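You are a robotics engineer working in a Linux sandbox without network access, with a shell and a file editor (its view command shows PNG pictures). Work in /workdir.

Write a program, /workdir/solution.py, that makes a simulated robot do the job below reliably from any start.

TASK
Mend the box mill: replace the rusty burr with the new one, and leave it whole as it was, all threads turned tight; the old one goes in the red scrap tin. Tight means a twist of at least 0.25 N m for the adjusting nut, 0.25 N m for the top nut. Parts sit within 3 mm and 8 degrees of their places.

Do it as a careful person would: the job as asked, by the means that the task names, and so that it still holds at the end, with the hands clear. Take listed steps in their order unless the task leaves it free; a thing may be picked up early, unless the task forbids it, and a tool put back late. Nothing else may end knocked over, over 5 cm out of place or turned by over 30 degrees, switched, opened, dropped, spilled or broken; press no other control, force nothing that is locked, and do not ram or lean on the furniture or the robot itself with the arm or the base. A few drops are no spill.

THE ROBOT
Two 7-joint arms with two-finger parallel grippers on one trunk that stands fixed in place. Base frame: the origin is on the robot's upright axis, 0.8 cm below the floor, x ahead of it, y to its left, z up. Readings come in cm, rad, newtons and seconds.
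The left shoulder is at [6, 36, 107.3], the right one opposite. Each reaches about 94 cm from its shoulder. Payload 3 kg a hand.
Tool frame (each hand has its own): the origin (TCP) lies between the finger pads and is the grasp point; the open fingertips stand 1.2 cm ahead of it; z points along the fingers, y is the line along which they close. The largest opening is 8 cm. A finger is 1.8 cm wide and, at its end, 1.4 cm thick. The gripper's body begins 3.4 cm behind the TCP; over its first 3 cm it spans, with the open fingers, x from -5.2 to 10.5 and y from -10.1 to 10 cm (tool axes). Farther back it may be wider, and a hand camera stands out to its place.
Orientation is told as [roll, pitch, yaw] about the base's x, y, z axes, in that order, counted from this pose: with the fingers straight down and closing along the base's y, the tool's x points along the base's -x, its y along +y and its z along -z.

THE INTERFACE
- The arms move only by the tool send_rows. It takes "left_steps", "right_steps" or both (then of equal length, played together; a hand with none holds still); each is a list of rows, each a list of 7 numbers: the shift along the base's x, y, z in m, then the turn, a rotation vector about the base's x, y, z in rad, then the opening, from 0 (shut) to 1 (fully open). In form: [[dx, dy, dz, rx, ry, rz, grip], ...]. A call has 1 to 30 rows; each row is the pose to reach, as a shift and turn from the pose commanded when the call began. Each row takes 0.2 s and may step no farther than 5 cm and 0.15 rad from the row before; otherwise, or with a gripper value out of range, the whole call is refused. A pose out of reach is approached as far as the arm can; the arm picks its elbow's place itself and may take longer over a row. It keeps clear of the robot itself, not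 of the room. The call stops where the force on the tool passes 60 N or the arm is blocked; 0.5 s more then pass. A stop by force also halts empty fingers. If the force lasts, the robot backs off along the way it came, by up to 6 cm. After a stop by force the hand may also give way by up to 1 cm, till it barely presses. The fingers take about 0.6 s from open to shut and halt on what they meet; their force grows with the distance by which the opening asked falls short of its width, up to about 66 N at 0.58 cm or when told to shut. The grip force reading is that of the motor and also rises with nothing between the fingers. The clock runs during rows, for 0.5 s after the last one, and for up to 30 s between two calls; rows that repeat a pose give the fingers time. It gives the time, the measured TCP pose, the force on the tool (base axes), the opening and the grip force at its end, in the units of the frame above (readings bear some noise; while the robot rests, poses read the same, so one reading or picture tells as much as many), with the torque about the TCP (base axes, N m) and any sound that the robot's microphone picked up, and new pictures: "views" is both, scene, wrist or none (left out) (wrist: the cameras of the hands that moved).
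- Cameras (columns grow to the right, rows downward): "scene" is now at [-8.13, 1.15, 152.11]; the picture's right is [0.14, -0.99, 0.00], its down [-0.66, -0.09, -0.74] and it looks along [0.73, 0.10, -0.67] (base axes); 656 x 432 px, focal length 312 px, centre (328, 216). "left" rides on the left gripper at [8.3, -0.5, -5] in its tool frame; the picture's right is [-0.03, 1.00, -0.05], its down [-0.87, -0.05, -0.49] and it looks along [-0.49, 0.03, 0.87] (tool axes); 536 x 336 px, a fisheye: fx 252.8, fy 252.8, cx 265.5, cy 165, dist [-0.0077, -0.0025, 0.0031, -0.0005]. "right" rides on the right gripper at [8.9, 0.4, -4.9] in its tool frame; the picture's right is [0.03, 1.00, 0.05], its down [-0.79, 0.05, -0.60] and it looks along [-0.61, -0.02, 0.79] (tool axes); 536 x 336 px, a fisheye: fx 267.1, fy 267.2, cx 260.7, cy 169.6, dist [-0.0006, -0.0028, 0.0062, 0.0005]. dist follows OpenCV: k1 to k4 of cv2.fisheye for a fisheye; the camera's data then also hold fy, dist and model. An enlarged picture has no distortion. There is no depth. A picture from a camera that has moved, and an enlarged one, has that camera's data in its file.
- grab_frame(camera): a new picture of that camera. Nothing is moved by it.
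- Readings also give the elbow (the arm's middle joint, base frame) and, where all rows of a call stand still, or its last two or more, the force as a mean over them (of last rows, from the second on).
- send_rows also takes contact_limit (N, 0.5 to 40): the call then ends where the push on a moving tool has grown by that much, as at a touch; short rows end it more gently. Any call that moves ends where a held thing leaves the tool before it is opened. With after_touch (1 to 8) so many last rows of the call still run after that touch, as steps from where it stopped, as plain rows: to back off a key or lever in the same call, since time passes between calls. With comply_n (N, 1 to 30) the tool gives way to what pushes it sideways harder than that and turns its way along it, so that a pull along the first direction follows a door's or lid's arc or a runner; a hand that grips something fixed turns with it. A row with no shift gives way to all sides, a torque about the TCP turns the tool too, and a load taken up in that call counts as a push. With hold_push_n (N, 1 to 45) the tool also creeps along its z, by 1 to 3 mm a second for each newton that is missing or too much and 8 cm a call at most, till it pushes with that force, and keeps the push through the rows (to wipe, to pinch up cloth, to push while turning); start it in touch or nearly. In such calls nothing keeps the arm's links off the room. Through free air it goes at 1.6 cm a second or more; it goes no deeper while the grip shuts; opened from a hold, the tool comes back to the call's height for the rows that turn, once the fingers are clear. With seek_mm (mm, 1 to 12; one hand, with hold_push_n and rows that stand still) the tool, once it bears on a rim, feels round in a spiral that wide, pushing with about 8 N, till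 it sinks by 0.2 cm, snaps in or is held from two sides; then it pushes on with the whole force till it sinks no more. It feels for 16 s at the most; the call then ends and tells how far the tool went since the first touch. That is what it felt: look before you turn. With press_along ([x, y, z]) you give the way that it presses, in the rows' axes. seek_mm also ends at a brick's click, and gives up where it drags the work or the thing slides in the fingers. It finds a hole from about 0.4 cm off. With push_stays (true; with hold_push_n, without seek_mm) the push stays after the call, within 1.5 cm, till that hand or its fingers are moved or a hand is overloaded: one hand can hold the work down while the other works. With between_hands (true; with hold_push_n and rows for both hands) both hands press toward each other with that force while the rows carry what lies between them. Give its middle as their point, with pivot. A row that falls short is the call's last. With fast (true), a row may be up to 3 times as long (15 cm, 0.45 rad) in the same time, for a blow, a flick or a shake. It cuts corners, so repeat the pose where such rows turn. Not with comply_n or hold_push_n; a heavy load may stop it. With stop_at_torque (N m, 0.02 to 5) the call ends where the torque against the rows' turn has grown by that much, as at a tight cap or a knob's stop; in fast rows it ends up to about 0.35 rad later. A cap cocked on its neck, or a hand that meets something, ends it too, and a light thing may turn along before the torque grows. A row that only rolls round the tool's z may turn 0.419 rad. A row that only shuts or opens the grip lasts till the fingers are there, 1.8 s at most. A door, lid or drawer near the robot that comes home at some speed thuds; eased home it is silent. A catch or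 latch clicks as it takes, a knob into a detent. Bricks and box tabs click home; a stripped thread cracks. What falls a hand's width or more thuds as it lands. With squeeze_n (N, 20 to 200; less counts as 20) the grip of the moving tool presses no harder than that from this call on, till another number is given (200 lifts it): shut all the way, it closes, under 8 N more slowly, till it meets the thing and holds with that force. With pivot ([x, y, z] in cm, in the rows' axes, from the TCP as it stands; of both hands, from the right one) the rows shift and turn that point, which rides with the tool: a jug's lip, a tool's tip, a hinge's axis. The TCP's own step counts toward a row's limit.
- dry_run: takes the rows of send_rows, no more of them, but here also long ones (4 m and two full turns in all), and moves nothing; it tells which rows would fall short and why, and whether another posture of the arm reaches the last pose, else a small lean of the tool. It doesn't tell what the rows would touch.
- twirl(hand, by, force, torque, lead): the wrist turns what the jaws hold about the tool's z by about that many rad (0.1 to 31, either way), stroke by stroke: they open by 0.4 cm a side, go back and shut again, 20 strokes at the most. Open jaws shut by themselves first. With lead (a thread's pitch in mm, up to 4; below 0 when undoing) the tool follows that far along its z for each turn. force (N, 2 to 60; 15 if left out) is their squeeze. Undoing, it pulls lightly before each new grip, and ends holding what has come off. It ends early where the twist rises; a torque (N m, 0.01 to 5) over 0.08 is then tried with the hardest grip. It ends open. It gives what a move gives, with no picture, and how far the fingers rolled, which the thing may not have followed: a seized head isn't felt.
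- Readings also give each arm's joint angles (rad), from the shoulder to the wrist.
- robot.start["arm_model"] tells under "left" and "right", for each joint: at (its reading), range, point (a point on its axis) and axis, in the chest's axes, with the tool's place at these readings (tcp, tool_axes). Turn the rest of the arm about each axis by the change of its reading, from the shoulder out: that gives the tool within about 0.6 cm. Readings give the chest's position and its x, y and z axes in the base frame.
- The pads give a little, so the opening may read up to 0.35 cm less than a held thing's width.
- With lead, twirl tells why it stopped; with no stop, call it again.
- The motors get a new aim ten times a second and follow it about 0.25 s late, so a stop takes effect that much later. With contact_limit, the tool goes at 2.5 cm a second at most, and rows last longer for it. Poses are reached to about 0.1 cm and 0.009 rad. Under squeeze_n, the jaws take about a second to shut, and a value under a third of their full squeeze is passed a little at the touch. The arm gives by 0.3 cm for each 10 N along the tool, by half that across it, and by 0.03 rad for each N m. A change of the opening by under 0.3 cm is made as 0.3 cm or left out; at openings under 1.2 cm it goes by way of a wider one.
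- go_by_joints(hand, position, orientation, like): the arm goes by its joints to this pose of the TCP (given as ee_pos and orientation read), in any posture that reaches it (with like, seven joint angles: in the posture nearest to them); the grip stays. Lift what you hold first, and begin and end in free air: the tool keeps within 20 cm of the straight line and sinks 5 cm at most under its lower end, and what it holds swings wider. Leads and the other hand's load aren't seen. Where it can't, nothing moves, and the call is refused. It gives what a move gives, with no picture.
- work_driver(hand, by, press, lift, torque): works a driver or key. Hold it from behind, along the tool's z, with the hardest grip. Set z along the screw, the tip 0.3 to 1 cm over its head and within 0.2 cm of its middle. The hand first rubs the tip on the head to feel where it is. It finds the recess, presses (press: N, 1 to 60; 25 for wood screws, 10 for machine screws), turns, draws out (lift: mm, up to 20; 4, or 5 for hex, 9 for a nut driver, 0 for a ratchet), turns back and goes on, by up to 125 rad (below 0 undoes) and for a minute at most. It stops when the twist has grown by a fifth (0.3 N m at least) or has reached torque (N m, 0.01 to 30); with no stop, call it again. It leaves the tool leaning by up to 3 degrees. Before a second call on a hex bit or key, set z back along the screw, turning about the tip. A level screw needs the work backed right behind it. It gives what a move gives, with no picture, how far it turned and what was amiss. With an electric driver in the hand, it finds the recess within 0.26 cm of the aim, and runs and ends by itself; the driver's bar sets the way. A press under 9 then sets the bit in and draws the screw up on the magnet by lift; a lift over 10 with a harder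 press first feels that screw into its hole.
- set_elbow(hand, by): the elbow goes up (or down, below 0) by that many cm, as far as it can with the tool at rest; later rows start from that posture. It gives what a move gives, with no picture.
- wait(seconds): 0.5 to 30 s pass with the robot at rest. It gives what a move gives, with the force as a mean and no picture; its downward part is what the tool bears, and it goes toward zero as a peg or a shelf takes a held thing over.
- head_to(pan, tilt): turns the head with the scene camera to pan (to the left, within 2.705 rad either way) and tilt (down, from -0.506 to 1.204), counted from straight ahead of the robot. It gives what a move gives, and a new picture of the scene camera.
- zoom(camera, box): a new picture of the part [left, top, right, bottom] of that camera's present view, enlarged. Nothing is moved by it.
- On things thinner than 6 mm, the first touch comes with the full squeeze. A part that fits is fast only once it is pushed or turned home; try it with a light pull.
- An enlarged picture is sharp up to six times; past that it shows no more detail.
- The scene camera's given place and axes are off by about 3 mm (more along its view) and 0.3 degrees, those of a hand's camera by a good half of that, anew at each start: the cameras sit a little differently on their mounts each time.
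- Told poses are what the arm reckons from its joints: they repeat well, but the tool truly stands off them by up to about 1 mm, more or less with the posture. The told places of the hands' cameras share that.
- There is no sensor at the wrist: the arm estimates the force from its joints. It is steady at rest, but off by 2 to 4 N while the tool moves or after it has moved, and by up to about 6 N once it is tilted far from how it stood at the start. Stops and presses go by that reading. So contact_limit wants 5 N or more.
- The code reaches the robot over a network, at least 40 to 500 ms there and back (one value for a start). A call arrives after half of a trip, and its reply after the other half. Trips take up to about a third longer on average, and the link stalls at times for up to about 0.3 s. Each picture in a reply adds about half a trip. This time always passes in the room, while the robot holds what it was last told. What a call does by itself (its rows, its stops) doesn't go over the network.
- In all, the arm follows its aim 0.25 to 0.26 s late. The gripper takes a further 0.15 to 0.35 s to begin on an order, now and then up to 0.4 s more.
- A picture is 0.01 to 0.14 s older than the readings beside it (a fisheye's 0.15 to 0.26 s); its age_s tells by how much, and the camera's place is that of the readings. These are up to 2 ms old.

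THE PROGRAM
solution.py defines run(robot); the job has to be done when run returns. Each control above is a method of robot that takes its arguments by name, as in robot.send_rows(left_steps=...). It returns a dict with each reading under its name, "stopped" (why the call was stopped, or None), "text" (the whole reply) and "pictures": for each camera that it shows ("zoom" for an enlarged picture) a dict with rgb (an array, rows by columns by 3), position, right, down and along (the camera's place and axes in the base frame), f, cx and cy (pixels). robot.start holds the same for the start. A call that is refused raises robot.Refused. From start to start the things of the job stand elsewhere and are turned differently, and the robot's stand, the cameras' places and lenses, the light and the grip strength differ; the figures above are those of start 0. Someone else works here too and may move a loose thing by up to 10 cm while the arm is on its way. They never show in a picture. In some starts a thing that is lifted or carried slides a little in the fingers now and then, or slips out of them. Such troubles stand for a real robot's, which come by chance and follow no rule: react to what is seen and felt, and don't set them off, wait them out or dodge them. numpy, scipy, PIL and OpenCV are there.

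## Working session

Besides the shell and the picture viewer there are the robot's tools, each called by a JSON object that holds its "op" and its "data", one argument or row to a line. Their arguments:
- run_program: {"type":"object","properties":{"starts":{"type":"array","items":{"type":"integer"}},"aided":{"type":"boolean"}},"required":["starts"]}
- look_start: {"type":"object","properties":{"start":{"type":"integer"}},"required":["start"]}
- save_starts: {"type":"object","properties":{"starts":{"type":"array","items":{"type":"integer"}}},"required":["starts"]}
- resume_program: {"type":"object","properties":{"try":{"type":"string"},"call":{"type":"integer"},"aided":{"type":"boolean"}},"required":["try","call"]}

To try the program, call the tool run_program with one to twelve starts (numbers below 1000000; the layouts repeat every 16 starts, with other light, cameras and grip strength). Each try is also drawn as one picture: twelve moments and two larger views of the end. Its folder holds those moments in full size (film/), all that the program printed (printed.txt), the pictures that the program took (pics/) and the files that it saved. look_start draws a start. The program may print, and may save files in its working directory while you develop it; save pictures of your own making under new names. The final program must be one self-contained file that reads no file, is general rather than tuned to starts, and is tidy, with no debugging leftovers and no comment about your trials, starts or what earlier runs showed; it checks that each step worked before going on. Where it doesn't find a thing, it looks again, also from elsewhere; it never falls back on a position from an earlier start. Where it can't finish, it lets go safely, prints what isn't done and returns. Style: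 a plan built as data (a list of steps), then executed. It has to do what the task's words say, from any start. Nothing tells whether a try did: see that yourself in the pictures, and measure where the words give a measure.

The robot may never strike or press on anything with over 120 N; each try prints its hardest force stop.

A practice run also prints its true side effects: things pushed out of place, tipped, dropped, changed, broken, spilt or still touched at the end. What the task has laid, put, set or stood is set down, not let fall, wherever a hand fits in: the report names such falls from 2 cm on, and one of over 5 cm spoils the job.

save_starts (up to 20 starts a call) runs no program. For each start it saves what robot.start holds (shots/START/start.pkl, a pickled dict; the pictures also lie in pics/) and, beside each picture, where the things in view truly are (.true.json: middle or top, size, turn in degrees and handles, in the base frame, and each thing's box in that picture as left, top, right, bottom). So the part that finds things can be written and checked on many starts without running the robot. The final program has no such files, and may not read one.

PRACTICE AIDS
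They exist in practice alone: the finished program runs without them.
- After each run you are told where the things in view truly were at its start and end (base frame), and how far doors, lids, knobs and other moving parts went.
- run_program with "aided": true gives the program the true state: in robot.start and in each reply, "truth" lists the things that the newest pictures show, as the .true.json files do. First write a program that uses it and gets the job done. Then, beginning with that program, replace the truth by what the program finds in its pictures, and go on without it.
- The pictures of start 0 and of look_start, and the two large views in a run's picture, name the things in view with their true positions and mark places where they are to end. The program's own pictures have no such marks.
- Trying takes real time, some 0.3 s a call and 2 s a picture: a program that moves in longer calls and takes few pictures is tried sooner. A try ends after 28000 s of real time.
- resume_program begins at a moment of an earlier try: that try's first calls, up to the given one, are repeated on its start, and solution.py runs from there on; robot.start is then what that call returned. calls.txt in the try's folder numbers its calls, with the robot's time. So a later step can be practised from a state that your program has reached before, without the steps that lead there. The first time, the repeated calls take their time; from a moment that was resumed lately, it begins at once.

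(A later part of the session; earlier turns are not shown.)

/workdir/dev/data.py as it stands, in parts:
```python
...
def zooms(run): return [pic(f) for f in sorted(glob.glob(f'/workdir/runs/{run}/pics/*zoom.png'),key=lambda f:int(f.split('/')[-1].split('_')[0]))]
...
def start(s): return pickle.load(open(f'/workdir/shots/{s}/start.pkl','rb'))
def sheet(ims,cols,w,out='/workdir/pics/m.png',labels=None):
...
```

```bash
cd /workdir && cat dev/src/10_geometry.py dev/src/20_shapes.py dev/src/30_room.py
```

```text
import cv2
import numpy as np
from scipy.optimize import least_squares
from scipy.spatial import ConvexHull
from scipy.spatial.transform import Rotation

# ---------------------------------------------------------------- geometry

UP = np.array([0.0, 0.0, 1.0])
FINGERS_DOWN = np.diag([-1.0, 1.0, -1.0])


def spin(vector):
    return Rotation.from_rotvec(vector).as_matrix()


def posed(yaw, pitch=0.0, roll=0.0):
    return Rotation.from_euler("xyz", [roll, pitch, yaw]).as_matrix()


def heading(angle):
    return np.array([np.cos(angle), np.sin(angle), 0.0])


def bearing(vector):
    return float(np.arctan2(vector[1], vector[0]))


def span(vector):
    return float(np.hypot(vector[0], vector[1]))


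def wrap(angle, period=2 * np.pi):
    return (angle + period / 2) % period - period / 2


def at_height(point, z):
    return np.array([point[0], point[1], z])


def project(cam, points):
    """Pixels at which a camera sees the points."""
    rel = np.asarray(points, float) - cam["position"]
    x, y, z = rel @ cam["right"], rel @ cam["down"], rel @ cam["along"]
    if cam.get("model") == "fisheye":
        r = np.maximum(np.hypot(x, y), 1e-9)
        angle = np.arctan2(r, z)
        gain = angle * np.polyval([*cam["dist"][::-1], 1.0], angle ** 2) / r
    else:
        gain = 1 / np.maximum(z, 1e-3)
    return np.stack([cam["cx"] + cam["f"] * x * gain,
                     cam["cy"] + cam.get("fy", cam["f"]) * y * gain], -1)


def in_picture(pic, pixels, margin=1):
    height, width = pic["rgb"].shape[:2]
    return np.all((pixels > margin) & (pixels < [width - margin, height - margin]), -1)


class Chart:
    """A picture redrawn from straight above, true to scale on one level plane."""

    def __init__(self, pic, middle, half, cell):
        steps = [np.arange(-round(h / cell), round(h / cell) + 1) * cell for h in half]
        x, y = np.meshgrid(*steps, indexing="ij")
        self.cell = cell
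        self.points = np.dstack([x, y, 0 * x]) + middle
        pixels = project(pic, self.points)
        self.seen = in_picture(pic, pixels)
        blur = 0.4 * cell * pic["f"] / np.linalg.norm(middle - pic["position"])
        smooth = cv2.GaussianBlur(pic["rgb"].astype(np.float32), (0, 0), max(blur, 0.4))
        self.rgb = cv2.remap(smooth, (pixels - 0.5).astype(np.float32), None,
                             cv2.INTER_LINEAR, borderMode=cv2.BORDER_REPLICATE)
        self.log = np.log(self.rgb + 6)

    def offsets(self, reach, yaw=0.0):
        """Coordinates of a square of cells, along and across a direction."""
        steps = np.arange(-round(reach / self.cell), round(reach / self.cell) + 1) * self.cell
        x, y = np.meshgrid(steps, steps, indexing="ij")
        return x * np.cos(yaw) + y * np.sin(yaw), y * np.cos(yaw) - x * np.sin(yaw)

    def peak(self, score):
        cell = np.unravel_index(np.argmax(score), score.shape)
        return float(score[cell]), self.points[cell].copy()


def mean_under(field, mask):
    """The mean of a field under a mask, for every place of the mask's middle."""
    kernel = mask.astype(np.float32)
    return cv2.filter2D(field.astype(np.float32), -1, kernel / kernel.sum(),
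                        borderType=cv2.BORDER_REPLICATE)


# ---------------------------------------------------------------- shapes
# Sizes are in cm for a mill of scale 1; the scale is measured on the mill at hand.

class Shape:
    """A thing as convex solids, and as circles (x, z, radius, facing) on its level faces."""

    def __init__(self, solids, circles=()):
        self.solids, self.circles = list(solids), list(circles)
        self.walls = [np.unique(ConvexHull(s).equations.round(4), axis=0) for s in self.solids]
        self.core = np.array([0.4 * s.mean(0) + 0.6 * corner for s in self.solids[:2]
                              for corner in s[::max(1, len(s) // 12)]])


def lathe(profile, x=0.0):
    """The corners of a solid of revolution with this profile of (radius, z)."""
    angles = np.linspace(0, 2 * np.pi, 40, endpoint=False)
    return np.array([r * heading(a) + [x, 0, z] for r, z in profile for a in angles])


def block(xs, ys, zs):
    return np.array([[x, y, z] for x in xs for y in ys for z in zs], float)


RIM_Z, RIM_OUTER, RIM_INNER = 11.2, 5.21, 4.09
BOX_HALF, BOX_TOP, SPINDLE_TOP = 5.9, 7.9, 15.6
PIN_X, KNOB_X = 4.55, 7.3

RIM = Shape([], [(0, RIM_Z, RIM_OUTER, 1), (0, RIM_Z, RIM_INNER, 1)])
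BODY = Shape([block((-BOX_HALF, BOX_HALF), (-BOX_HALF, BOX_HALF), (BOX_TOP - 0.7, BOX_TOP)),
              lathe([(3.0, 9.4), (RIM_OUTER, RIM_Z - 0.4), (RIM_OUTER, RIM_Z)]),
              *(lathe([(0.27, RIM_Z), (0.27, RIM_Z + 0.5), (0.18, RIM_Z + 0.6)], x)
                for x in (-PIN_X, PIN_X)),
              lathe([(0.39, RIM_Z), (0.39, SPINDLE_TOP - 0.1), (0.29, SPINDLE_TOP)])],
             RIM.circles)
BURR = Shape([lathe([(1.7, 0), (0.95, 1.8)]), lathe([(0.8, 1.8), (0.8, 3.3)])],
             [(0, 3.3, 0.48, 1)])
BRIDGE = Shape([np.vstack([lathe([(0.8, 0), (0.8, 0.9)], x) for x in (-4.6, 4.6)]),
                lathe([(1.3, 0), (1.3, 0.9)])],
               [(0, 0.9, 0.48, 1), (-PIN_X, 0.9, 0.4, 1), (PIN_X, 0.9, 0.4, 1)])
ADJUSTER = Shape([lathe([(1.68, 0), (1.68, 1.0)])], [(0, 1.0, 0.5, 1)])
HANDLE = Shape([lathe([(1.0, 0), (1.0, 1.3)]), block((0.8, KNOB_X), (-0.6, 0.6), (0.4, 0.9)),
                lathe([(0.65, 1.3), (1.25, 3.0), (1.2, 3.6), (0.7, 4.0)], KNOB_X)],
               [(0, 1.3, 0.48, 1)])
TOP_NUT = Shape([lathe([(1.18, 0), (1.18, 1.2), (1.05, 1.7), (0.6, 2.1)])])


class Pose:
    """Where a shape is: its origin, its axes as columns, and its scale."""

    def __init__(self, origin, axes, scale):
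        self.origin, self.axes, self.scale = np.asarray(origin, float), axes, scale

    @property
    def yaw(self):
        return bearing(self.axes[:, 0])

    def out(self, points):
        return self.origin + self.scale * np.asarray(points, float) @ self.axes.T

    def into(self, points):
        return (points - self.origin) @ self.axes / self.scale

    def moved(self, change):
        """The pose after a change of (shift, turn about the origin, growth)."""
        return Pose(self.origin + change[:3], spin(change[3:6]) @ self.axes,
                    self.scale * (1 + change[6]))


# ---------------------------------------------------------------- fitting shapes to pictures

def hidden(points, eye, walls):
    """Which points a convex solid hides from the eye."""
    depth = points @ walls[:, :3].T + walls[:, 3] + 0.02
    rate = (eye - points) @ walls[:, :3].T
    cross = -depth / np.where(np.abs(rate) < 1e-9, 1e-9, rate)
    return (np.where(rate < 0, cross, 0).max(1, initial=0)
            < np.where(rate >= 0, cross, 1).min(1, initial=1))


def outline(shape, pose, cam, screens=()):
    """Points on a shape's visible edges and the edges' directions, in the shape's frame."""
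    eye = pose.into(cam["position"])
    points, tangents = [], []
    for index, solid in enumerate(shape.solids):
        pixels = project(cam, pose.out(solid)).astype(np.float32)
        loop = solid[cv2.convexHull(pixels, returnPoints=False)[:, 0]]
        sides = np.roll(loop, -1, 0) - loop
        lengths = np.linalg.norm(sides, axis=1)
        ends = np.cumsum(lengths)
        marks = np.arange(0.01, ends[-1], 0.12)
        side = np.searchsorted(ends, marks)
        way = sides[side] / lengths[side, None]
        spots = loop[side] + way * (marks - ends[side] + lengths[side])[:, None]
        bare = np.ones(len(spots), bool)
        for walls in shape.walls[:index] + shape.walls[index + 1:]:
            bare &= (spots @ walls[:, :3].T + walls[:, 3]).max(1) > 0.05
        points.append(spots[bare])
        tangents.append(way[bare])
    for x, z, radius, facing in shape.circles:
        if (eye[2] - z) * facing > 0:
            rays = np.array([heading(a) for a in np.arange(0, 2 * np.pi, 0.12 / radius)])
            points.append(radius * rays + [x, 0, z])
            tangents.append(np.cross(UP, rays))
    points, tangents = np.vstack(points), np.vstack(tangents)
    shown = in_picture(cam, project(cam, pose.out(points)), 4)
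    for other, place in [(shape, pose), *screens]:
        for walls in other.walls:
            shown &= ~hidden(place.into(pose.out(points)), place.into(cam["position"]), walls)
    return points[shown], tangents[shown]


def nearest_edges(pic, points, ahead, reach):
    """For each point of an outline, the picture's edge within reach (cm) across it.

    Gives the edges' pixels, their normals in cm for each pixel, and how distinct they are.
    """
    if "tones" not in pic:
        pic["tones"] = np.log(cv2.GaussianBlur(pic["rgb"].astype(np.float32), (0, 0), 1.0) + 20)
    pixels = project(pic, points)
    along = project(pic, ahead) - pixels
    along /= np.maximum(np.linalg.norm(along, axis=1, keepdims=True), 1e-9)
    normals = along[:, ::-1] * [1, -1]
    per_cm = pic["f"] / np.mean((points - pic["position"]) @ pic["along"])
    width = max(reach * per_cm, 2.5)
    steps = np.arange(-np.ceil(width) - 1, np.ceil(width) + 1.1, 0.5)
    lines = pixels[:, None] + steps[:, None] * normals[:, None] - 0.5
    strips = np.mean([cv2.remap(pic["tones"], (lines + k * along[:, None]).astype(np.float32), None,
                                cv2.INTER_LINEAR, borderMode=cv2.BORDER_REPLICATE)
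                      for k in (-2, 0, 2)], 0)
    slope = np.linalg.norm(strips[:, 4:] - strips[:, :-4], axis=-1)
    steps = steps[2:-2]
    crest = (slope[:, 1:-1] >= slope[:, :-2]) & (slope[:, 1:-1] >= slope[:, 2:])
    merit = crest * np.sqrt(slope[:, 1:-1]) * np.exp(-0.5 * (steps[1:-1] / width) ** 2)
    rows, best = np.arange(len(points)), 1 + np.argmax(merit, 1)
    before, top, after = (slope[rows, best + k] for k in (-1, 0, 1))
    offset = steps[best] + np.clip(0.25 * (after - before) / (2 * top - before - after + 1e-6), -0.5, 0.5)
    distinct = np.clip((top - 0.02) / 0.04, 0, 1) * crest[rows, best - 1]
    return pixels + offset[:, None] * normals, normals / per_cm, distinct


def corrected(pic, error):
    """A picture with its camera shifted and turned by an error given in the camera's axes."""
    axes = np.array([pic["right"], pic["down"], pic["along"]], float).T
    right, down, along = (axes @ spin(error[3:])).T
    return {**pic, "position": pic["position"] + axes @ error[:3],
            "right": right, "down": down, "along": along}


def freedoms(*changes):
    """Ways in which a pose may change, each as (kind, direction, how far it usually does)."""
    rows = np.zeros((len(changes), 13))
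    for row, (kind, direction, size) in zip(rows, changes):
        first = {"shift": 0, "turn": 3, "grow": 6, "camera shift": 7, "camera turn": 10}[kind]
        row[first:first + len(direction)] = np.multiply(direction, size)
    return rows


class Fit:
    """A shape's pose, drawn onto the edges in some pictures within the given freedoms."""

    def __init__(self, shape, pose, pics, free, reaches=(0.4, 0.25, 0.12, 0.06), screens=()):
        amounts = np.zeros(len(free))
        self.pose, self.camera_error, self.support = pose, np.zeros(6), 0.0

        def misses(values, matches):
            change = values @ free
            place = pose.moved(change)
            return np.concatenate([
                np.sum((project(corrected(pic, change[7:]), place.out(points)) - edges) * normals, 1)
                for pic, points, edges, normals, _ in matches])

        for reach in reaches:
            matches = []
            for pic in pics:
                cam = corrected(pic, self.camera_error)
                points, tangents = outline(shape, self.pose, cam, screens)
                if len(points) > 8:
                    matches.append((pic, points, *nearest_edges(
                        cam, self.pose.out(points), self.pose.out(points + 0.01 * tangents), reach)))
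                    pic["tones"] = cam["tones"]
            if not matches:
                self.support = 0.0
                return
            distinct = np.concatenate([match[-1] for match in matches])
            for softness in (reach, reach / 2, reach / 3, reach / 3):
                weights = np.sqrt(distinct) / (1 + (misses(amounts, matches) / softness) ** 2)
                amounts = least_squares(lambda v: np.r_[weights * misses(v, matches) / 0.08, v],
                                        amounts, method="lm", max_nfev=4 * len(free) + 4).x
            change = amounts @ free
            self.pose, self.camera_error = pose.moved(change), change[7:]
            self.support = float(np.mean(distinct * (np.abs(misses(amounts, matches)) < 0.035)))


def sample(field, pixels):
    """A picture's values at the pixels."""
    cells = np.clip(pixels.astype(int), 0, np.array(field.shape[1::-1]) - 1)
    return field[cells[..., 1], cells[..., 0]]


def edge_field(pic, blur):
    """The edges' directions as cosine and sine of the doubled angle, fading where they are weak."""
    tones = cv2.GaussianBlur(np.log(pic["rgb"].astype(np.float32) + 20), (0, 0), blur)
    dv, du = np.gradient(tones, axis=(0, 1))
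    uu, vv, uv = (du * du).sum(-1), (dv * dv).sum(-1), (du * dv).sum(-1)
    return np.dstack([uu - vv, 2 * uv]) / (uu + vv + (0.04 / blur) ** 2)[..., None]


def likeness(shape, pose, shifts, pic, edges, colour=None, screens=()):
    """How well a picture shows the shape at each shift from a pose, by edges and by colour."""
    points, tangents = outline(shape, pose, pic, screens)
    if len(points) < 20:
        return np.zeros(len(shifts))
    some = np.linspace(0, len(points) - 1, 70).astype(int)
    spots = pose.out(points[some])
    along = project(pic, pose.out(points[some] + 0.01 * tangents[some])) - project(pic, spots)
    doubled = 2 * np.arctan2(along[:, 0], -along[:, 1])
    pixels = project(pic, spots + shifts[:, None])
    agreement = np.sum(sample(edges, pixels) * np.c_[np.cos(doubled), np.sin(doubled)], -1)
    score = np.mean(agreement * in_picture(pic, pixels), 1)
    if colour is not None:
        score *= sample(colour, project(pic, pose.out(shape.core) + shifts[:, None])).mean(1)
    return score


def level_grid(reach, step):
    x, y = np.meshgrid(*[np.arange(-round(reach / step), round(reach / step) + 1) * step] * 2)
    return np.c_[x.ravel(), y.ravel(), np.zeros(x.size)]


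def pixels_per_cm(pic, point):
    return pic["f"] / np.linalg.norm(point - pic["position"])


def find_rim(pic, middle, scales, reach, screens=()):
    """The hopper's rim on the level of a guess at its middle: score, middle and scale."""
    edges = edge_field(pic, 0.1 * pixels_per_cm(pic, middle))
    shifts = level_grid(reach, 0.2)
    found = []
    for scale in scales:
        pose = Pose(middle - scale * RIM_Z * UP, np.eye(3), scale)
        score = likeness(RIM, pose, shifts, pic, edges, screens=screens)
        found.append((score.max(), middle + shifts[np.argmax(score)], scale))
    return max(found, key=lambda item: item[0])


def best_yaw(shape, pose, pics, yaws, screens=()):
    """The yaw at which a shape on the mill's axis best matches the pictures."""
    fields = [edge_field(pic, 0.12 * pixels_per_cm(pic, pose.origin)) for pic in pics]
    scores = [sum(likeness(shape, Pose(pose.origin, posed(yaw - pose.yaw) @ pose.axes, pose.scale),
                           np.zeros((1, 3)), pic, edges, screens=screens)[0]
                  for pic, edges in zip(pics, fields)) for yaw in yaws]
    return yaws[int(np.argmax(scores))]


# ---------------------------------------------------------------- the board

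BOARD_HALF = np.array([14.5, 31.7])
WORKTOP_HEIGHT = 77.2


class Board:
    """The mending board: middle of its top, direction of its short side, half sides."""

    def __init__(self, middle, yaw, half):
        self.middle, self.yaw, self.half = middle, yaw, half

    def inset(self, points):
        """How far inside the board's edge the points lie."""
        local = (np.asarray(points) - self.middle) @ posed(self.yaw)
        return np.min(self.half - np.abs(local[..., :2]), -1)

    def corners(self, margin):
        signs = np.array([[1, 1, 0], [1, -1, 0], [-1, -1, 0], [-1, 1, 0]])
        return self.middle + signs * [*(self.half + margin), 0] @ posed(self.yaw).T


def spot_mill(pic, height):
    """Roughly where the mill stands: a dark reddish box under a grey hopper, on an even ground."""
    x, y = np.meshgrid(np.arange(40, 100.0), np.arange(-60, 80.0))
    places = np.c_[x.ravel(), y.ravel(), np.full(x.size, height)]
    ahead = (places - pic["position"]) * [1, 1, 0]
    ahead /= np.linalg.norm(ahead, axis=1, keepdims=True)
    colours = np.log(cv2.GaussianBlur(pic["rgb"].astype(np.float32), (0, 0), 1.2) + 6)

    def sample(offsets):
        points = [places + a * ahead + b * np.cross(UP, ahead) + c * UP for a, b, c in offsets]
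        return cv2.remap(colours, (project(pic, points) - 0.5).astype(np.float32), None,
                         cv2.INTER_LINEAR)

    around = sample([(a, b, 0) for a in (-7, -3, 1, 5, 9) for b in (-9, 9)]
                    + [(-9.5, b, 0) for b in (-5, 0, 5)])
    ground = np.median(around, 0)
    box = sample([(-5, b, c) for b in (-4.5, -2.5, 2.5, 4.5) for c in (1, 3.5, 6, 8)]) - ground
    hopper = sample([r * heading(a) + 11 * UP for r in (3, 4.5) for a in range(6)]) - ground
    score = (np.exp(-np.sum((around - ground) ** 2, -1) / 0.3).mean(0)
             * (np.clip(-box[..., 1] / 0.6, 0, 1)
                * np.clip((box[..., 0] - box[..., 1] + 0.04) / 0.1, 0, 1)).mean(0)
             * (np.clip(-hopper[..., 0] / 0.4, 0, 1)
                * np.clip((hopper[..., 2] - hopper[..., 0]) / 0.25, 0, 1)).mean(0))
    print(score.max().round(2),score[np.linalg.norm(places-places[score.argmax()],axis=1)>8].max().round(2),end=' ') #DEV
    return places[np.argmax(score)] if score.max() > 0.25 else None


def find_board(pic, mill):
    """The board round the mill: a rectangle of straight edges with one colour inside."""
    chart = Chart(pic, mill, (45, 65), 0.4)
    away = np.linalg.norm(chart.points - mill, axis=-1)
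    colour = np.median(chart.log[(away > 9) & (away < 13)], 0)
    tint = chart.log - colour
    alike = np.exp(-(tint.mean(-1) / 0.4) ** 2 - tint.var(-1) / 0.003)
    slopes = np.gradient(cv2.GaussianBlur(chart.log, (0, 0), 0.8), chart.cell, axis=(0, 1))

    def edges(yaw):
        along, across = (np.linalg.norm(slopes[0] * np.cos(a) + slopes[1] * np.sin(a), axis=-1)
                         for a in (yaw, yaw + np.pi / 2))
        return [np.clip((a - 3 * b) / 0.08, 0, 1) for a, b in ((along, across), (across, along))]

    found = []
    for yaw in np.radians(np.arange(-36, 37, 1.5)):
        local = chart.offsets(38, yaw)
        out = np.maximum(*(np.abs(local[k]) - BOARD_HALF[k] for k in (0, 1)))
        score = 2 * mean_under(alike, np.abs(out + 3) < 1.5)
        for axis, edge in enumerate(edges(yaw)):
            for sign in (1, -1):
                line = (np.abs(sign * local[axis] - BOARD_HALF[axis]) < 0.25) & (out < 0.25)
                score += cv2.dilate(mean_under(edge, line), np.ones((5, 9), np.uint8))
        found.append((*chart.peak(score * (away < 22)), yaw))
    score, middle, yaw = max(found, key=lambda item: item[0])
    print(round(score,1),end=' ') #DEV
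    if score < 2.2:
        return None
    half = BOARD_HALF.copy()
    local = (chart.points - middle) @ posed(yaw)
    for axis, edge in enumerate(edges(yaw)):
        beside = np.abs(local[..., 1 - axis]) < BOARD_HALF[1 - axis] - 3
        places = BOARD_HALF[axis] + np.arange(-3.2, 3.3, 0.4)
        sides = []
        for sign in (1, -1):
            profile = np.array([edge[beside & (np.abs(sign * local[..., axis] - p) < 0.25)].mean()
                                for p in places])
            sides.append(places[np.argmax(profile >= 0.6 * profile.max())] + 0.3)
        half[axis] = np.mean(sides)
        middle = middle + posed(yaw)[:, axis] * (sides[0] - sides[1]) / 2
    return Board(middle, yaw, half)
```

```bash
cd /workdir && cat dev/core0.py dev/e2.py dev/data.py dev/lib0.py dev/t_rim.py dev/t2.py
```

```text
import numpy as np, cv2, json, pickle
from scipy.spatial.transform import Rotation
UP=np.array([0,0,1.])
def spin(v): return Rotation.from_rotvec(v).as_matrix()
def heading(a): return np.array([np.cos(a),np.sin(a),0.])
def wrap(a): return (a+np.pi)%(2*np.pi)-np.pi
DOWN=np.diag([-1.,1,-1])
def tool_axes(yaw,lean=0.): return spin([0,0,yaw])@spin([0,lean,0])@DOWN
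def project(cam,P):
    P=np.atleast_2d(P)-np.asarray(cam['position'])
    x,y,z=P@np.asarray(cam['right']),P@np.asarray(cam['down']),P@np.asarray(cam['along'])
    if cam.get('model')=='fisheye':
        r=np.hypot(x,y); th=np.arctan2(r,z); k=cam['dist']
        d=th*(1+k[0]*th**2+k[1]*th**4+k[2]*th**6+k[3]*th**8)/np.maximum(r,1e-9)
        return np.c_[cam['cx']+cam['f']*x*d,cam['cy']+cam['fy']*y*d]
    return np.c_[cam['cx']+cam['f']*x/z,cam['cy']+cam['f']*y/z]
TRUTH={}; SHOTS=[]
def note(r):
    for t in r.get('truth',[]) or []:
        if 'centre' in t and 'size' in t: TRUTH[t['name']]=t
    return r
def keep(tag,r,cam,hand=None):
    import cv2
    p=dict(r['pictures'][cam]); p['png']=cv2.imencode('.png',p.pop('rgb'))[1]
    SHOTS.append(dict(tag=tag,pic=p,hand=hand,truth=dict(TRUTH),read={k:v for k,v in r.items() if k not in('pictures','truth','text','arm_model')}))
def dump(): pickle.dump(SHOTS,open('shots.pkl','wb'))
class Arm:
    def __init__(s,robot,name):
        s.robot,s.name=robot,name; s.side=1 if name=='left' else -1
        s.shoulder=np.array([6,36*s.side,107.3]); s.reply=robot.start
        s.p=s.place(); s.yaw=s.read('orientation')[2]; s.lean=0.; s.opening=8.
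        c=robot.start['pictures'][name]; R=s.axes()
        s.mount={k:v for k,v in c.items() if k!='rgb'}
        s.mount['position']=R.T@(np.asarray(c['position'])-s.p)
        for k in('right','down','along'): s.mount[k]=R.T@np.asarray(c[k])
    def read(s,k): return s.reply[s.name+'_'+k]
    def place(s): return np.array(s.read('ee_pos'))
    def axes(s): return Rotation.from_euler('xyz',s.read('orientation')).as_matrix()@DOWN
    def bearing(s,p): return np.arctan2(p[1]-s.shoulder[1],p[0]-s.shoulder[0])
    def dist(s,p): return np.hypot(*(np.asarray(p)-s.shoulder)[:2])
    def go(s,p=None,yaw=None,lean=None,opening=None,step=4.,**k):
        p=s.p if p is None else np.asarray(p,float); yaw=s.yaw if yaw is None else yaw; lean=s.lean if lean is None else lean
        if opening is not None: s.opening=opening
        a=np.r_[s.p,s.yaw,s.lean]; b=np.r_[p,yaw,lean]; d=b-a
        rate=.4 if np.linalg.norm(d[:2])+abs(d[4])+abs(lean)<1e-6 and abs(d[2])<.5 else .14
        n=int(max(1,np.ceil(np.linalg.norm(d[:3])/step),np.ceil(np.hypot(d[3],d[4])/rate)))
        path=[a+d*i/n for i in range(1,n+1)]
        for i in range(0,n,30):
            R=tool_axes(s.yaw,s.lean)
            rows=[[*((q[:3]-s.p)/100),*Rotation.from_matrix(tool_axes(q[3],q[4])@R.T).as_rotvec(),s.opening/8] for q in path[i:i+30]]
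            s.reply=note(s.robot.send_rows(**{s.name+'_steps':np.array(rows).tolist()},**k))
            q=path[i:i+30][-1]; s.p,s.yaw,s.lean=q[:3],q[3],q[4]
            if s.reply['stopped'] or np.linalg.norm(s.place()-s.p)>.3:
                print('SHORT',s.p,s.place(),s.reply['text'][-300:]); s.p=s.place()
        return s.reply
    def zoom(s,tag,P,rad):
        R=s.axes(); Q=R.T@(np.asarray(P)-s.place())
        u,v=project(s.mount,Q)[0]; a=s.mount['f']*np.arcsin(min(.9,rad/np.linalg.norm(Q-s.mount['position'])))
        box=[int(max(0,u-a)),int(max(0,v-a)),int(min(536,u+a)),int(min(336,v+a))]
        s.reply=note(s.robot.zoom(camera=s.name,box=box)); keep(tag,s.reply,'zoom',s.name)
import time
def run(robot):
    t0=time.time()
    note(robot.start); keep('start',robot.start,'scene')
    arms=[Arm(robot,n) for n in('left','right')]
    for a in arms: a.go([36,50*a.side,112])
    r=note(robot.grab_frame(camera='scene')); keep('scene',r,'scene'); c=r['pictures']['scene']
    M=np.array(TRUTH['mill bridge']['centre']); 
    uv=project(c,[[M[0]+dx,M[1]+dy,77] for dx in(-25,22) for dy in(-48,42)])
    box=[int(max(0,uv[:,0].min())),int(max(0,uv[:,1].min()-10)),int(min(656,uv[:,0].max())),int(min(432,uv[:,1].max()))]
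    keep('board',note(robot.zoom(camera='scene',box=box)),'zoom')
    u,v=project(c,M)[0]; keep('mill',note(robot.zoom(camera='scene',box=[int(u-54),int(v-36),int(u+55),int(v+36)])),'zoom')
    a=min(arms,key=lambda a:a.dist(M)); be=a.bearing(M); d=a.dist(M)
    def at(back,z): return M-heading(be)*max(back,d-73+max(0,z-12)*.5)+UP*z
    a.go(at(0,20),be+a.side*1.3); a.zoom('survey',M,8)
    a.go(at(0,11),be+a.side*1.3); a.zoom('survey',M,8)
    a.go(yaw=be-a.side*.1); a.zoom('survey',M,8)
    a.go(yaw=be-a.side*1.6); a.zoom('survey',M,8)
    a.go(yaw=be-a.side*3.1); a.zoom('survey',M,8)
    a.go(at(5,11),lean=.6); a.zoom('survey',M,8)
    for n,rad in(('new burr',5),('red scrap tin',9)):
        P=np.array(TRUTH[n]['centre']); b2=a.bearing(P)
        a.go([*(P-heading(b2)*6)[:2],M[2]+11],b2-a.side*3.1); a.zoom(n,P,rad); a.zoom(n+' wide',P,15)
    print('dist',round(d,1),a.name,'t',a.reply['t'],'real',round(time.time()-t0),time.strftime('%X'))
    dump()
import json,glob,pickle,numpy as np,cv2
def pic(f):
    d=json.load(open(f[:-4]+'.json')); d={k:(np.array(v) if isinstance(v,list) else v) for k,v in d.items()}
    d['rgb']=cv2.imread(f)[:,:,::-1].copy(); return d
def zooms(run): return [pic(f) for f in sorted(glob.glob(f'/workdir/runs/{run}/pics/*zoom.png'),key=lambda f:int(f.split('/')[-1].split('_')[0]))]
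def truth(s):
    th={}
    for c in ('scene','right','left'):
        for t in json.load(open(f'/workdir/shots/{s}/pics/000_{c}.true.json'))['things']:
            if 'centre' in t and 'size' in t: th[t['name']]=t
    return th
def start(s): return pickle.load(open(f'/workdir/shots/{s}/start.pkl','rb'))
def sheet(ims,cols,w,out='/workdir/pics/m.png',labels=None):
    ims=[cv2.resize(np.ascontiguousarray(i),None,fx=w/max(i.shape[:2]),fy=w/max(i.shape[:2]),interpolation=cv2.INTER_AREA) for i in ims]
    h=max(i.shape[0] for i in ims); M=np.zeros((h*((len(ims)+cols-1)//cols),w*cols,3),np.uint8)
    for k,i in enumerate(ims):
        if i.ndim==2: i=np.dstack([i]*3)
        i=np.ascontiguousarray(i.clip(0,255).astype(np.uint8))
        if labels: cv2.putText(i,str(labels[k]),(2,12),0,.42,(0,255,255),1)
        M[k//cols*h:k//cols*h+i.shape[0],k%cols*w:k%cols*w+i.shape[1]]=i[:,:w]
    cv2.imwrite(out,M[:,:,::-1])
def draw(G,pic,items,screens=(),gain=1.4):
    im=(pic['rgb']*gain).clip(0,255).astype(np.uint8).copy()
    for sh,po in items:
        p,_=G['outline'](sh,po,pic,screens)
        for u,v in G['project'](pic,po.out(p)): cv2.circle(im,(int(round((u-.5)*8)),int(round((v-.5)*8))),6,(0,255,0),-1,cv2.LINE_AA,3)
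    return im
import numpy as np, cv2, json
from scipy.spatial.transform import Rotation as Rot
R0=np.diag([-1.,1,-1])
def Rz(a): return Rot.from_rotvec([0,0,a]).as_matrix()
def down(yaw): return Rz(yaw)@R0
def project(cam,P):
    P=np.atleast_2d(P)-np.asarray(cam['position'])
    x,y,z=P@np.asarray(cam['right']),P@np.asarray(cam['down']),P@np.asarray(cam['along'])
    if cam.get('model')=='fisheye':
        r=np.hypot(x,y); th=np.arctan2(r,z); k=cam['dist']
        d=th*(1+k[0]*th**2+k[1]*th**4+k[2]*th**6+k[3]*th**8)/np.maximum(r,1e-9)
        return np.c_[cam['cx']+cam['f']*x*d,cam['cy']+cam['fy']*y*d]
    return np.c_[cam['cx']+cam['f']*x/z,cam['cy']+cam['f']*y/z]
class Bot:
    def __init__(s,robot):
        s.r=robot; s.last=robot.start; s.truth={}; s.note(robot.start); s.grip={h:min(1,robot.start[h+'_width']/8) if robot.start[h+'_gripper_force']<3 else 0 for h in('left','right')}
        s.mount={}
    def note(s,r):
        if 'left_ee_pos' in r: s.last=r
        for t in r.get('truth',[]) or []:
            if 'centre' in t: s.truth[t['name']]=t
        return r
    def pos(s,h): return np.array(s.last[h+'_ee_pos'])
    def rot(s,h): return Rot.from_euler('xyz',s.last[h+'_orientation']).as_matrix()@R0
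    def say(s,h,tag=''):
        r=s.last
        extra=[l for l in r['text'].split('\n') if not l.startswith(('left_','right_','left joints','right joints','chest','head pan','t:'))]
        print(tag,'t',r['t'],'p',r[h+'_ee_pos'],'o',r[h+'_orientation'],'F',r[h+'_wrist_force'],'T',r[h+'_wrist_torque'],'w',r[h+'_width'],r[h+'_gripper_force'],'q7',r[h+'_joint angles'][6],'|',' '.join(extra))
    def rows(s,h,rows,**k):
        return s.note(s.r.send_rows(**{h+'_steps':[[float(v) for v in r] for r in rows]},**k))
    def move(s,h,p=None,R=None,grip=None,step=3.,turn=.14,hold=0,**k):
        if grip is not None: s.grip[h]=grip
        d=np.zeros(3) if p is None else np.asarray(p,float)-s.pos(h)
        w=np.zeros(3) if R is None else Rot.from_matrix(R@s.rot(h).T).as_rotvec()
        n=int(max(1,np.ceil(np.linalg.norm(d)/step),np.ceil(np.linalg.norm(w)/turn)))
        n=min(n,30-hold)
        rows=[[*(d*i/n/100),*(w*i/n),s.grip[h]] for i in range(1,n+1)]
        return s.rows(h,rows+[rows[-1]]*hold,**k)
    def by(s,h,d,**k): return s.move(h,s.pos(h)+np.asarray(d,float),**k)
    def cam(s,h):
        if h not in s.mount:
            r=s.note(s.r.grab_frame(camera=h)); c=dict(r['pictures'][h]); R=s.rot(h)
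            m={k:v for k,v in c.items() if k!='rgb'}
            m['position']=R.T@(np.asarray(c['position'])-s.pos(h))
            for k in('right','down','along'): m[k]=R.T@np.asarray(c[k])
            s.mount[h]=m
        m=dict(s.mount[h]); R=s.rot(h)
        m['position']=s.pos(h)+R@m['position']
        for k in('right','down','along'): m[k]=R@m[k]
        return m
    def zoom(s,h,P,rad):
        if h=='scene':
            if 'scene' not in s.mount: s.mount['scene']=s.note(s.r.grab_frame(camera=h))['pictures'][h]
            c=s.mount['scene']; W,H=656,432
        else: c=s.cam(h); W,H=536,336
        u,v=project(c,P)[0]; a=rad*c['f']/np.linalg.norm(np.asarray(P)-c['position'])
        box=[int(max(0,u-a)),int(max(0,v-a)),int(min(W,u+a)),int(min(H,v+a))]
        return s.note(s.r.zoom(camera=h,box=box))['pictures']['zoom']
    def T(s,*names):
        s.note(s.r.grab_frame(camera='scene'))
        for n in names:
            t=s.truth[n]; print('   ',n,t['centre'],t['yaw'],t['tilt'],t['foot_top_z'])
def roll(b,h,a,dz=0,step=.3,**k):
    n=int(np.ceil(abs(a)/step))
    return b.rows(h,[[0,0,dz*i/n/100,0,0,a*i/n,b.grip[h]] for i in range(1,n+1)],**k)
import sys,os,time; sys.path.insert(0,'/workdir/dev')
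from data import *
for f in sorted(glob.glob('/workdir/dev/src/[1-3]*.py')): exec(open(f).read())
np.set_printoptions(precision=3,suppress=True,linewidth=200)
E=np.eye(3)
FREE=freedoms(*[('shift',e,1) for e in E],('grow',[1],.1),*[('camera shift',e,.2) for e in E],*[('camera turn',e,.004) for e in E])
for s in (0,1,3,4,8,10,11,13):
    Z=zooms(f'013_start{s}')[2:8]; T=truth(s); z=T['wooden box mill']['foot_top_z'][0]; M=T['mill bridge']; sc=T['wooden box mill']['size'][2]/15.6
    P=Pose(at_height(M['centre'],z),posed(np.radians(M['yaw'])),sc)
    for r in (5.2,4.2):
        t=time.time(); f=Fit(Shape([],[(0,RIM_Z,r,1)]),P,Z,FREE,(.4,.3,.2,.12,.06))
        print(s,round(r*f.pose.scale/sc,3),f.pose.out([0,0,RIM_Z])-P.out([0,0,RIM_Z]),f.camera_error,round(f.support,2),round(time.time()-t,1))
__name__='x'; exec(open('/workdir/dev/t_dims.py').read())
Z=zooms('013_start0')
b=Fit(BURR,Pose([59.4,5.3,77.98],E,S),[corrected(Z[8],err)],XY); print(b.pose.origin,b.support)
ims=[draw(globals(),L('009/226'),[(BODY,P),(BURR,on(7.78))]),draw(globals(),corrected(Z[2],err),[(BODY,P)]),draw(globals(),corrected(Z[8],err),[(BURR,b.pose)])]
p=zooms('002_start0')[1]; b=Fit(BURR,Pose([59.4,5.3,77.98],E,S),[p],XY,(.6,.4,.2,.1)); im=draw(globals(),p,[(BURR,b.pose)]); ims.append(cv2.resize(im[290:400,410:520],(500,500),interpolation=cv2.INTER_CUBIC))
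sheet(ims,4,380)
rng=np.random.default_rng(0)
for s in (0,1,3,4,8,10,11,13):
    Z=zooms(f'013_start{s}')[2:8]; T=truth(s); M=T['mill bridge']; c=at_height(M['centre'],M['foot_top_z'][0]); t=time.time(); sc=M['size'][0]/10.8
    R=[find_rim(z,c+[*rng.uniform(-2.5,2.5,2),0],np.arange(.8,1.22,.02),5) for z in Z]
    y=best_yaw(HANDLE,Pose(c+UP*1.95*sc,posed(0,.05),sc),Z,np.radians(np.arange(-180,180,4)))
    print(s,[(round(float(r[0]),2),round(span(r[1]-c),1)) for r in R],round(np.degrees(y)-M['yaw']),round(time.time()-t,1))
```

View /workdir/start0/pics/000_scene.png

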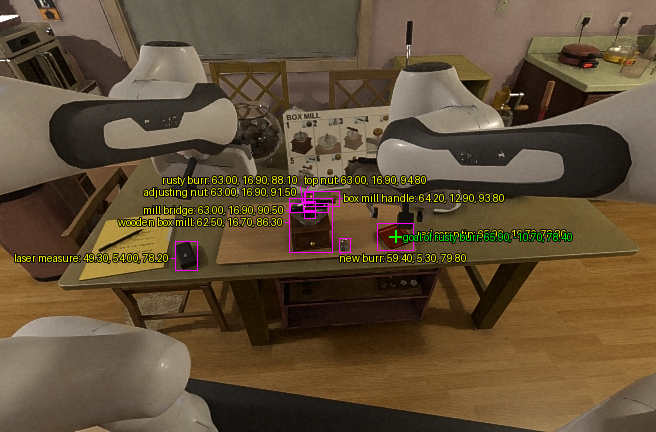

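```bash
cd /workdir && cat dev/t_dims.py; cat > /tmp/a.py <<'E'
import sys; sys.path.insert(0,'/workdir/dev')
from data import *
Z=zooms('013_start0'); print([z['rgb'].shape for z in Z])
sheet([z['rgb'] for z in Z[:9]],3,420)
for s in list(range(0,33)):
    st=start(s); print(s,st['left_orientation'],st['right_orientation'],st['left_ee_pos'],st['right_ee_pos'],st['head pan, tilt'])
E
python3 /tmp/a.py
```

```text
import sys,os,time; sys.path.insert(0,'/workdir/dev')
from data import *
for f in sorted(glob.glob('/workdir/dev/src/[1-3]*.py')): exec(open(f).read())
np.set_printoptions(precision=3,suppress=True,linewidth=200)
E=np.eye(3)
FREE=freedoms(*[('shift',e,1) for e in E[:2]],('grow',[1],.1),*[('camera shift',e,.2) for e in E],*[('camera turn',e,.004) for e in E])
P=Pose([63,16.9,77.98],posed(np.radians(-73)),1.073)
f=Fit(RIM,P,zooms('013_start0')[2:8]+zooms('003_start0')[:1],FREE); P=f.pose; err=f.camera_error; print(P.origin,P.scale,err); S=P.scale
def L(n): return corrected(pic('/workdir/runs/%s_start0/pics/%s_zoom.png'%tuple(n.split('/'))),err)
def on(z,pitch=0,yaw=0): return Pose(P.out([0,0,z]),P.axes@posed(yaw,pitch),S)
XY=freedoms(*[('shift',e,1) for e in E[:2]],('turn',E[2],.1))
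def g(n,sh,po,free=XY):
    f=Fit(sh,po,[L(n)],free); print(n,f.pose.origin-po.origin,round(f.pose.scale/S,3),round(f.support,2)); return (sh,f.pose)
if __name__=='__main__':
  ims=[draw(globals(),L('003/011'),[(BRIDGE,on(11.2)),(ADJUSTER,on(12.1)),(TOP_NUT,on(14.62))]),
     draw(globals(),L('003/012'),[(HANDLE,on(13.22,.122))]),
     draw(globals(),L('006/073'),[g('006/073',TOP_NUT,Pose([58,36,77.98],E,S))]),
     draw(globals(),L('009/208'),[g('009/208',ADJUSTER,Pose([59,28.5,77.98],E,S))]),
     draw(globals(),L('009/223'),[g('009/223',BRIDGE,Pose([58.2,42.2,77.98],posed(.297),S))]),
     draw(globals(),L('007/'+sorted(glob.glob('runs/007_start0/pics/*zoom.png'))[-1][-12:-9]),[g('007/'+sorted(glob.glob('runs/007_start0/pics/*zoom.png'))[-1][-12:-9],HANDLE,Pose(np.array([68,36.4,77.98])-4*heading(-1.17),posed(-1.17),S))])]
  sheet(ims,3,500)
[(432, 656, 3), (432, 656, 3), (536, 536, 3), (536, 536, 3), (536, 536, 3), (536, 536, 3), (536, 536, 3), (536, 536, 3), (536, 536, 3)]
0 [0.0, 0.0, 0.0] [0.0, -0.002, -0.002] [41.46, 33.05, 111.84] [40.62, -6.38, 110.41] [0.14, 0.737]
1 [0.0, -0.002, 0.0] [0.0, -0.001, 0.0] [63.11, 14.56, 110.69] [50.67, -43.46, 112.56] [-0.342, 0.738]
2 [0.0, 0.0, 0.0] [0.0, 0.0, 0.002] [45.6, 26.74, 111.74] [53.66, -24.16, 112.29] [0.005, 0.74]
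3 [0.0, 0.0, 0.002] [0.0, 0.0, 0.0] [60.88, 19.44, 112.59] [50.47, -35.66, 106.57] [-0.283, 0.742]
4 [-0.002, 0.0, 0.002] [0.0, 0.0, 0.002] [58.13, 23.37, 111.37] [47.94, -19.5, 108.66] [0.026, 0.735]
5 [0.0, 0.0, 0.0] [0.0, 0.0, 0.002] [41.95, 29.93, 112.44] [48.47, -1.01, 114.59] [0.204, 0.768]
6 [-0.001, -0.002, -0.002] [0.002, 0.0, -0.002] [55.88, 30.81, 108.75] [51.9, -8.17, 113.98] [0.056, 0.7]
7 [0.0, 0.0, 0.0] [0.0, 0.0, 0.0] [39.69, 42.57, 114.68] [64.96, -1.91, 109.48] [0.243, 0.775]
8 [0.0, 0.0, 0.0] [0.0, 0.0, 0.0] [61.69, 13.42, 110.55] [49.29, -23.92, 109.85] [-0.234, 0.763]
9 [0.0, 0.0, 0.0] [0.0, 0.0, 0.002] [42.07, 38.57, 107.75] [52.37, -0.55, 107.73] [0.096, 0.714]
10 [0.0, 0.0, 0.0] [0.002, 0.0, 0.0] [42.66, 50.33, 110.66] [48.36, 3.9, 115.05] [0.384, 0.709]
11 [0.0, 0.0, 0.0] [0.0, 0.0, 0.0] [55.7, 38.77, 110.27] [40.61, -6.01, 111.02] [0.056, 0.742]
12 [0.0, 0.0, 0.0] [0.0, 0.0, 0.0] [50.87, 23.98, 115.59] [54.82, -12.38, 113.27] [0.014, 0.693]
13 [0.0, 0.001, 0.0] [0.0, 0.0, 0.0] [52.91, 24.58, 111.12] [59.0, -23.81, 110.3] [-0.202, 0.771]
14 [0.0, 0.0, 0.0] [0.0, 0.0, -0.002] [54.03, 32.87, 116.18] [47.83, -8.3, 116.75] [0.098, 0.7]
15 [-0.001, 0.0, 0.002] [0.0, 0.0, -0.002] [57.95, 38.86, 106.85] [63.46, -23.09, 114.59] [0.035, 0.696]
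16 [0.0, 0.0, 0.0] [0.0, 0.0, 0.0] [57.91, 38.52, 113.75] [50.15, -13.78, 108.14] [0.143, 0.731]
17 [0.0, 0.0, 0.002] [0.0, 0.0, 0.0] [40.96, 3.34, 108.27] [56.4, -38.75, 112.39] [-0.237, 0.695]
18 [0.002, 0.0, -0.003] [0.0, 0.0, 0.0] [50.64, 30.19, 108.16] [52.84, -14.47, 115.76] [-0.021, 0.737]
19 [0.0, -0.002, 0.002] [0.0, 0.0, 0.0] [56.72, 17.41, 105.67] [53.61, -29.2, 107.19] [-0.253, 0.703]
20 [0.0, -0.001, 0.0] [0.001, 0.0, -0.002] [57.78, 32.83, 106.44] [58.57, -25.06, 107.27] [-0.009, 0.728]
21 [0.0, 0.0, 0.0] [0.0, 0.002, 0.0] [46.86, 35.48, 114.36] [52.68, -9.82, 113.33] [0.131, 0.785]
22 [-0.002, 0.0, 0.002] [0.0, 0.0, 0.0] [53.36, 39.9, 116.94] [65.03, -17.14, 111.66] [0.105, 0.7]
23 [0.001, 0.0, -0.001] [0.0, 0.0, 0.0] [49.09, 48.8, 109.81] [48.49, -0.89, 110.3] [0.141, 0.766]
24 [0.0, 0.0, 0.0] [-0.002, 0.0, 0.0] [62.52, 16.98, 110.41] [57.09, -31.85, 107.03] [-0.199, 0.73]
25 [0.002, -0.002, 0.0] [0.0, 0.0, 0.0] [43.05, 38.4, 113.67] [40.83, -4.61, 110.66] [0.148, 0.707]
26 [0.0, 0.002, 0.0] [0.0, 0.002, 0.002] [39.22, 52.67, 110.4] [47.64, 8.9, 113.98] [0.358, 0.709]
27 [0.0, 0.0, 0.0] [0.0, 0.0, 0.002] [51.43, 38.23, 113.17] [59.28, -13.7, 111.57] [0.182, 0.695]
28 [0.0, 0.0, 0.002] [-0.001, 0.0, 0.0] [57.44, 31.24, 114.94] [59.18, -21.12, 108.28] [0.045, 0.7]
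29 [0.0, 0.0, 0.0] [0.0, 0.0, 0.0] [57.34, 27.14, 106.15] [51.69, -26.81, 113.17] [-0.106, 0.74]
30 [0.0, 0.0, 0.0] [0.0, 0.0, 0.0] [54.63, 34.32, 117.09] [57.81, -12.14, 108.1] [0.103, 0.709]
31 [0.0, -0.002, 0.0] [0.0, 0.0, -0.002] [50.89, 29.26, 107.72] [49.65, -15.31, 116.5] [0.059, 0.721]
32 [0.002, 0.001, -0.003] [0.0, 0.002, -0.002] [41.85, 30.6, 116.18] [40.73, -5.41, 109.59] [0.099, 0.744]
```

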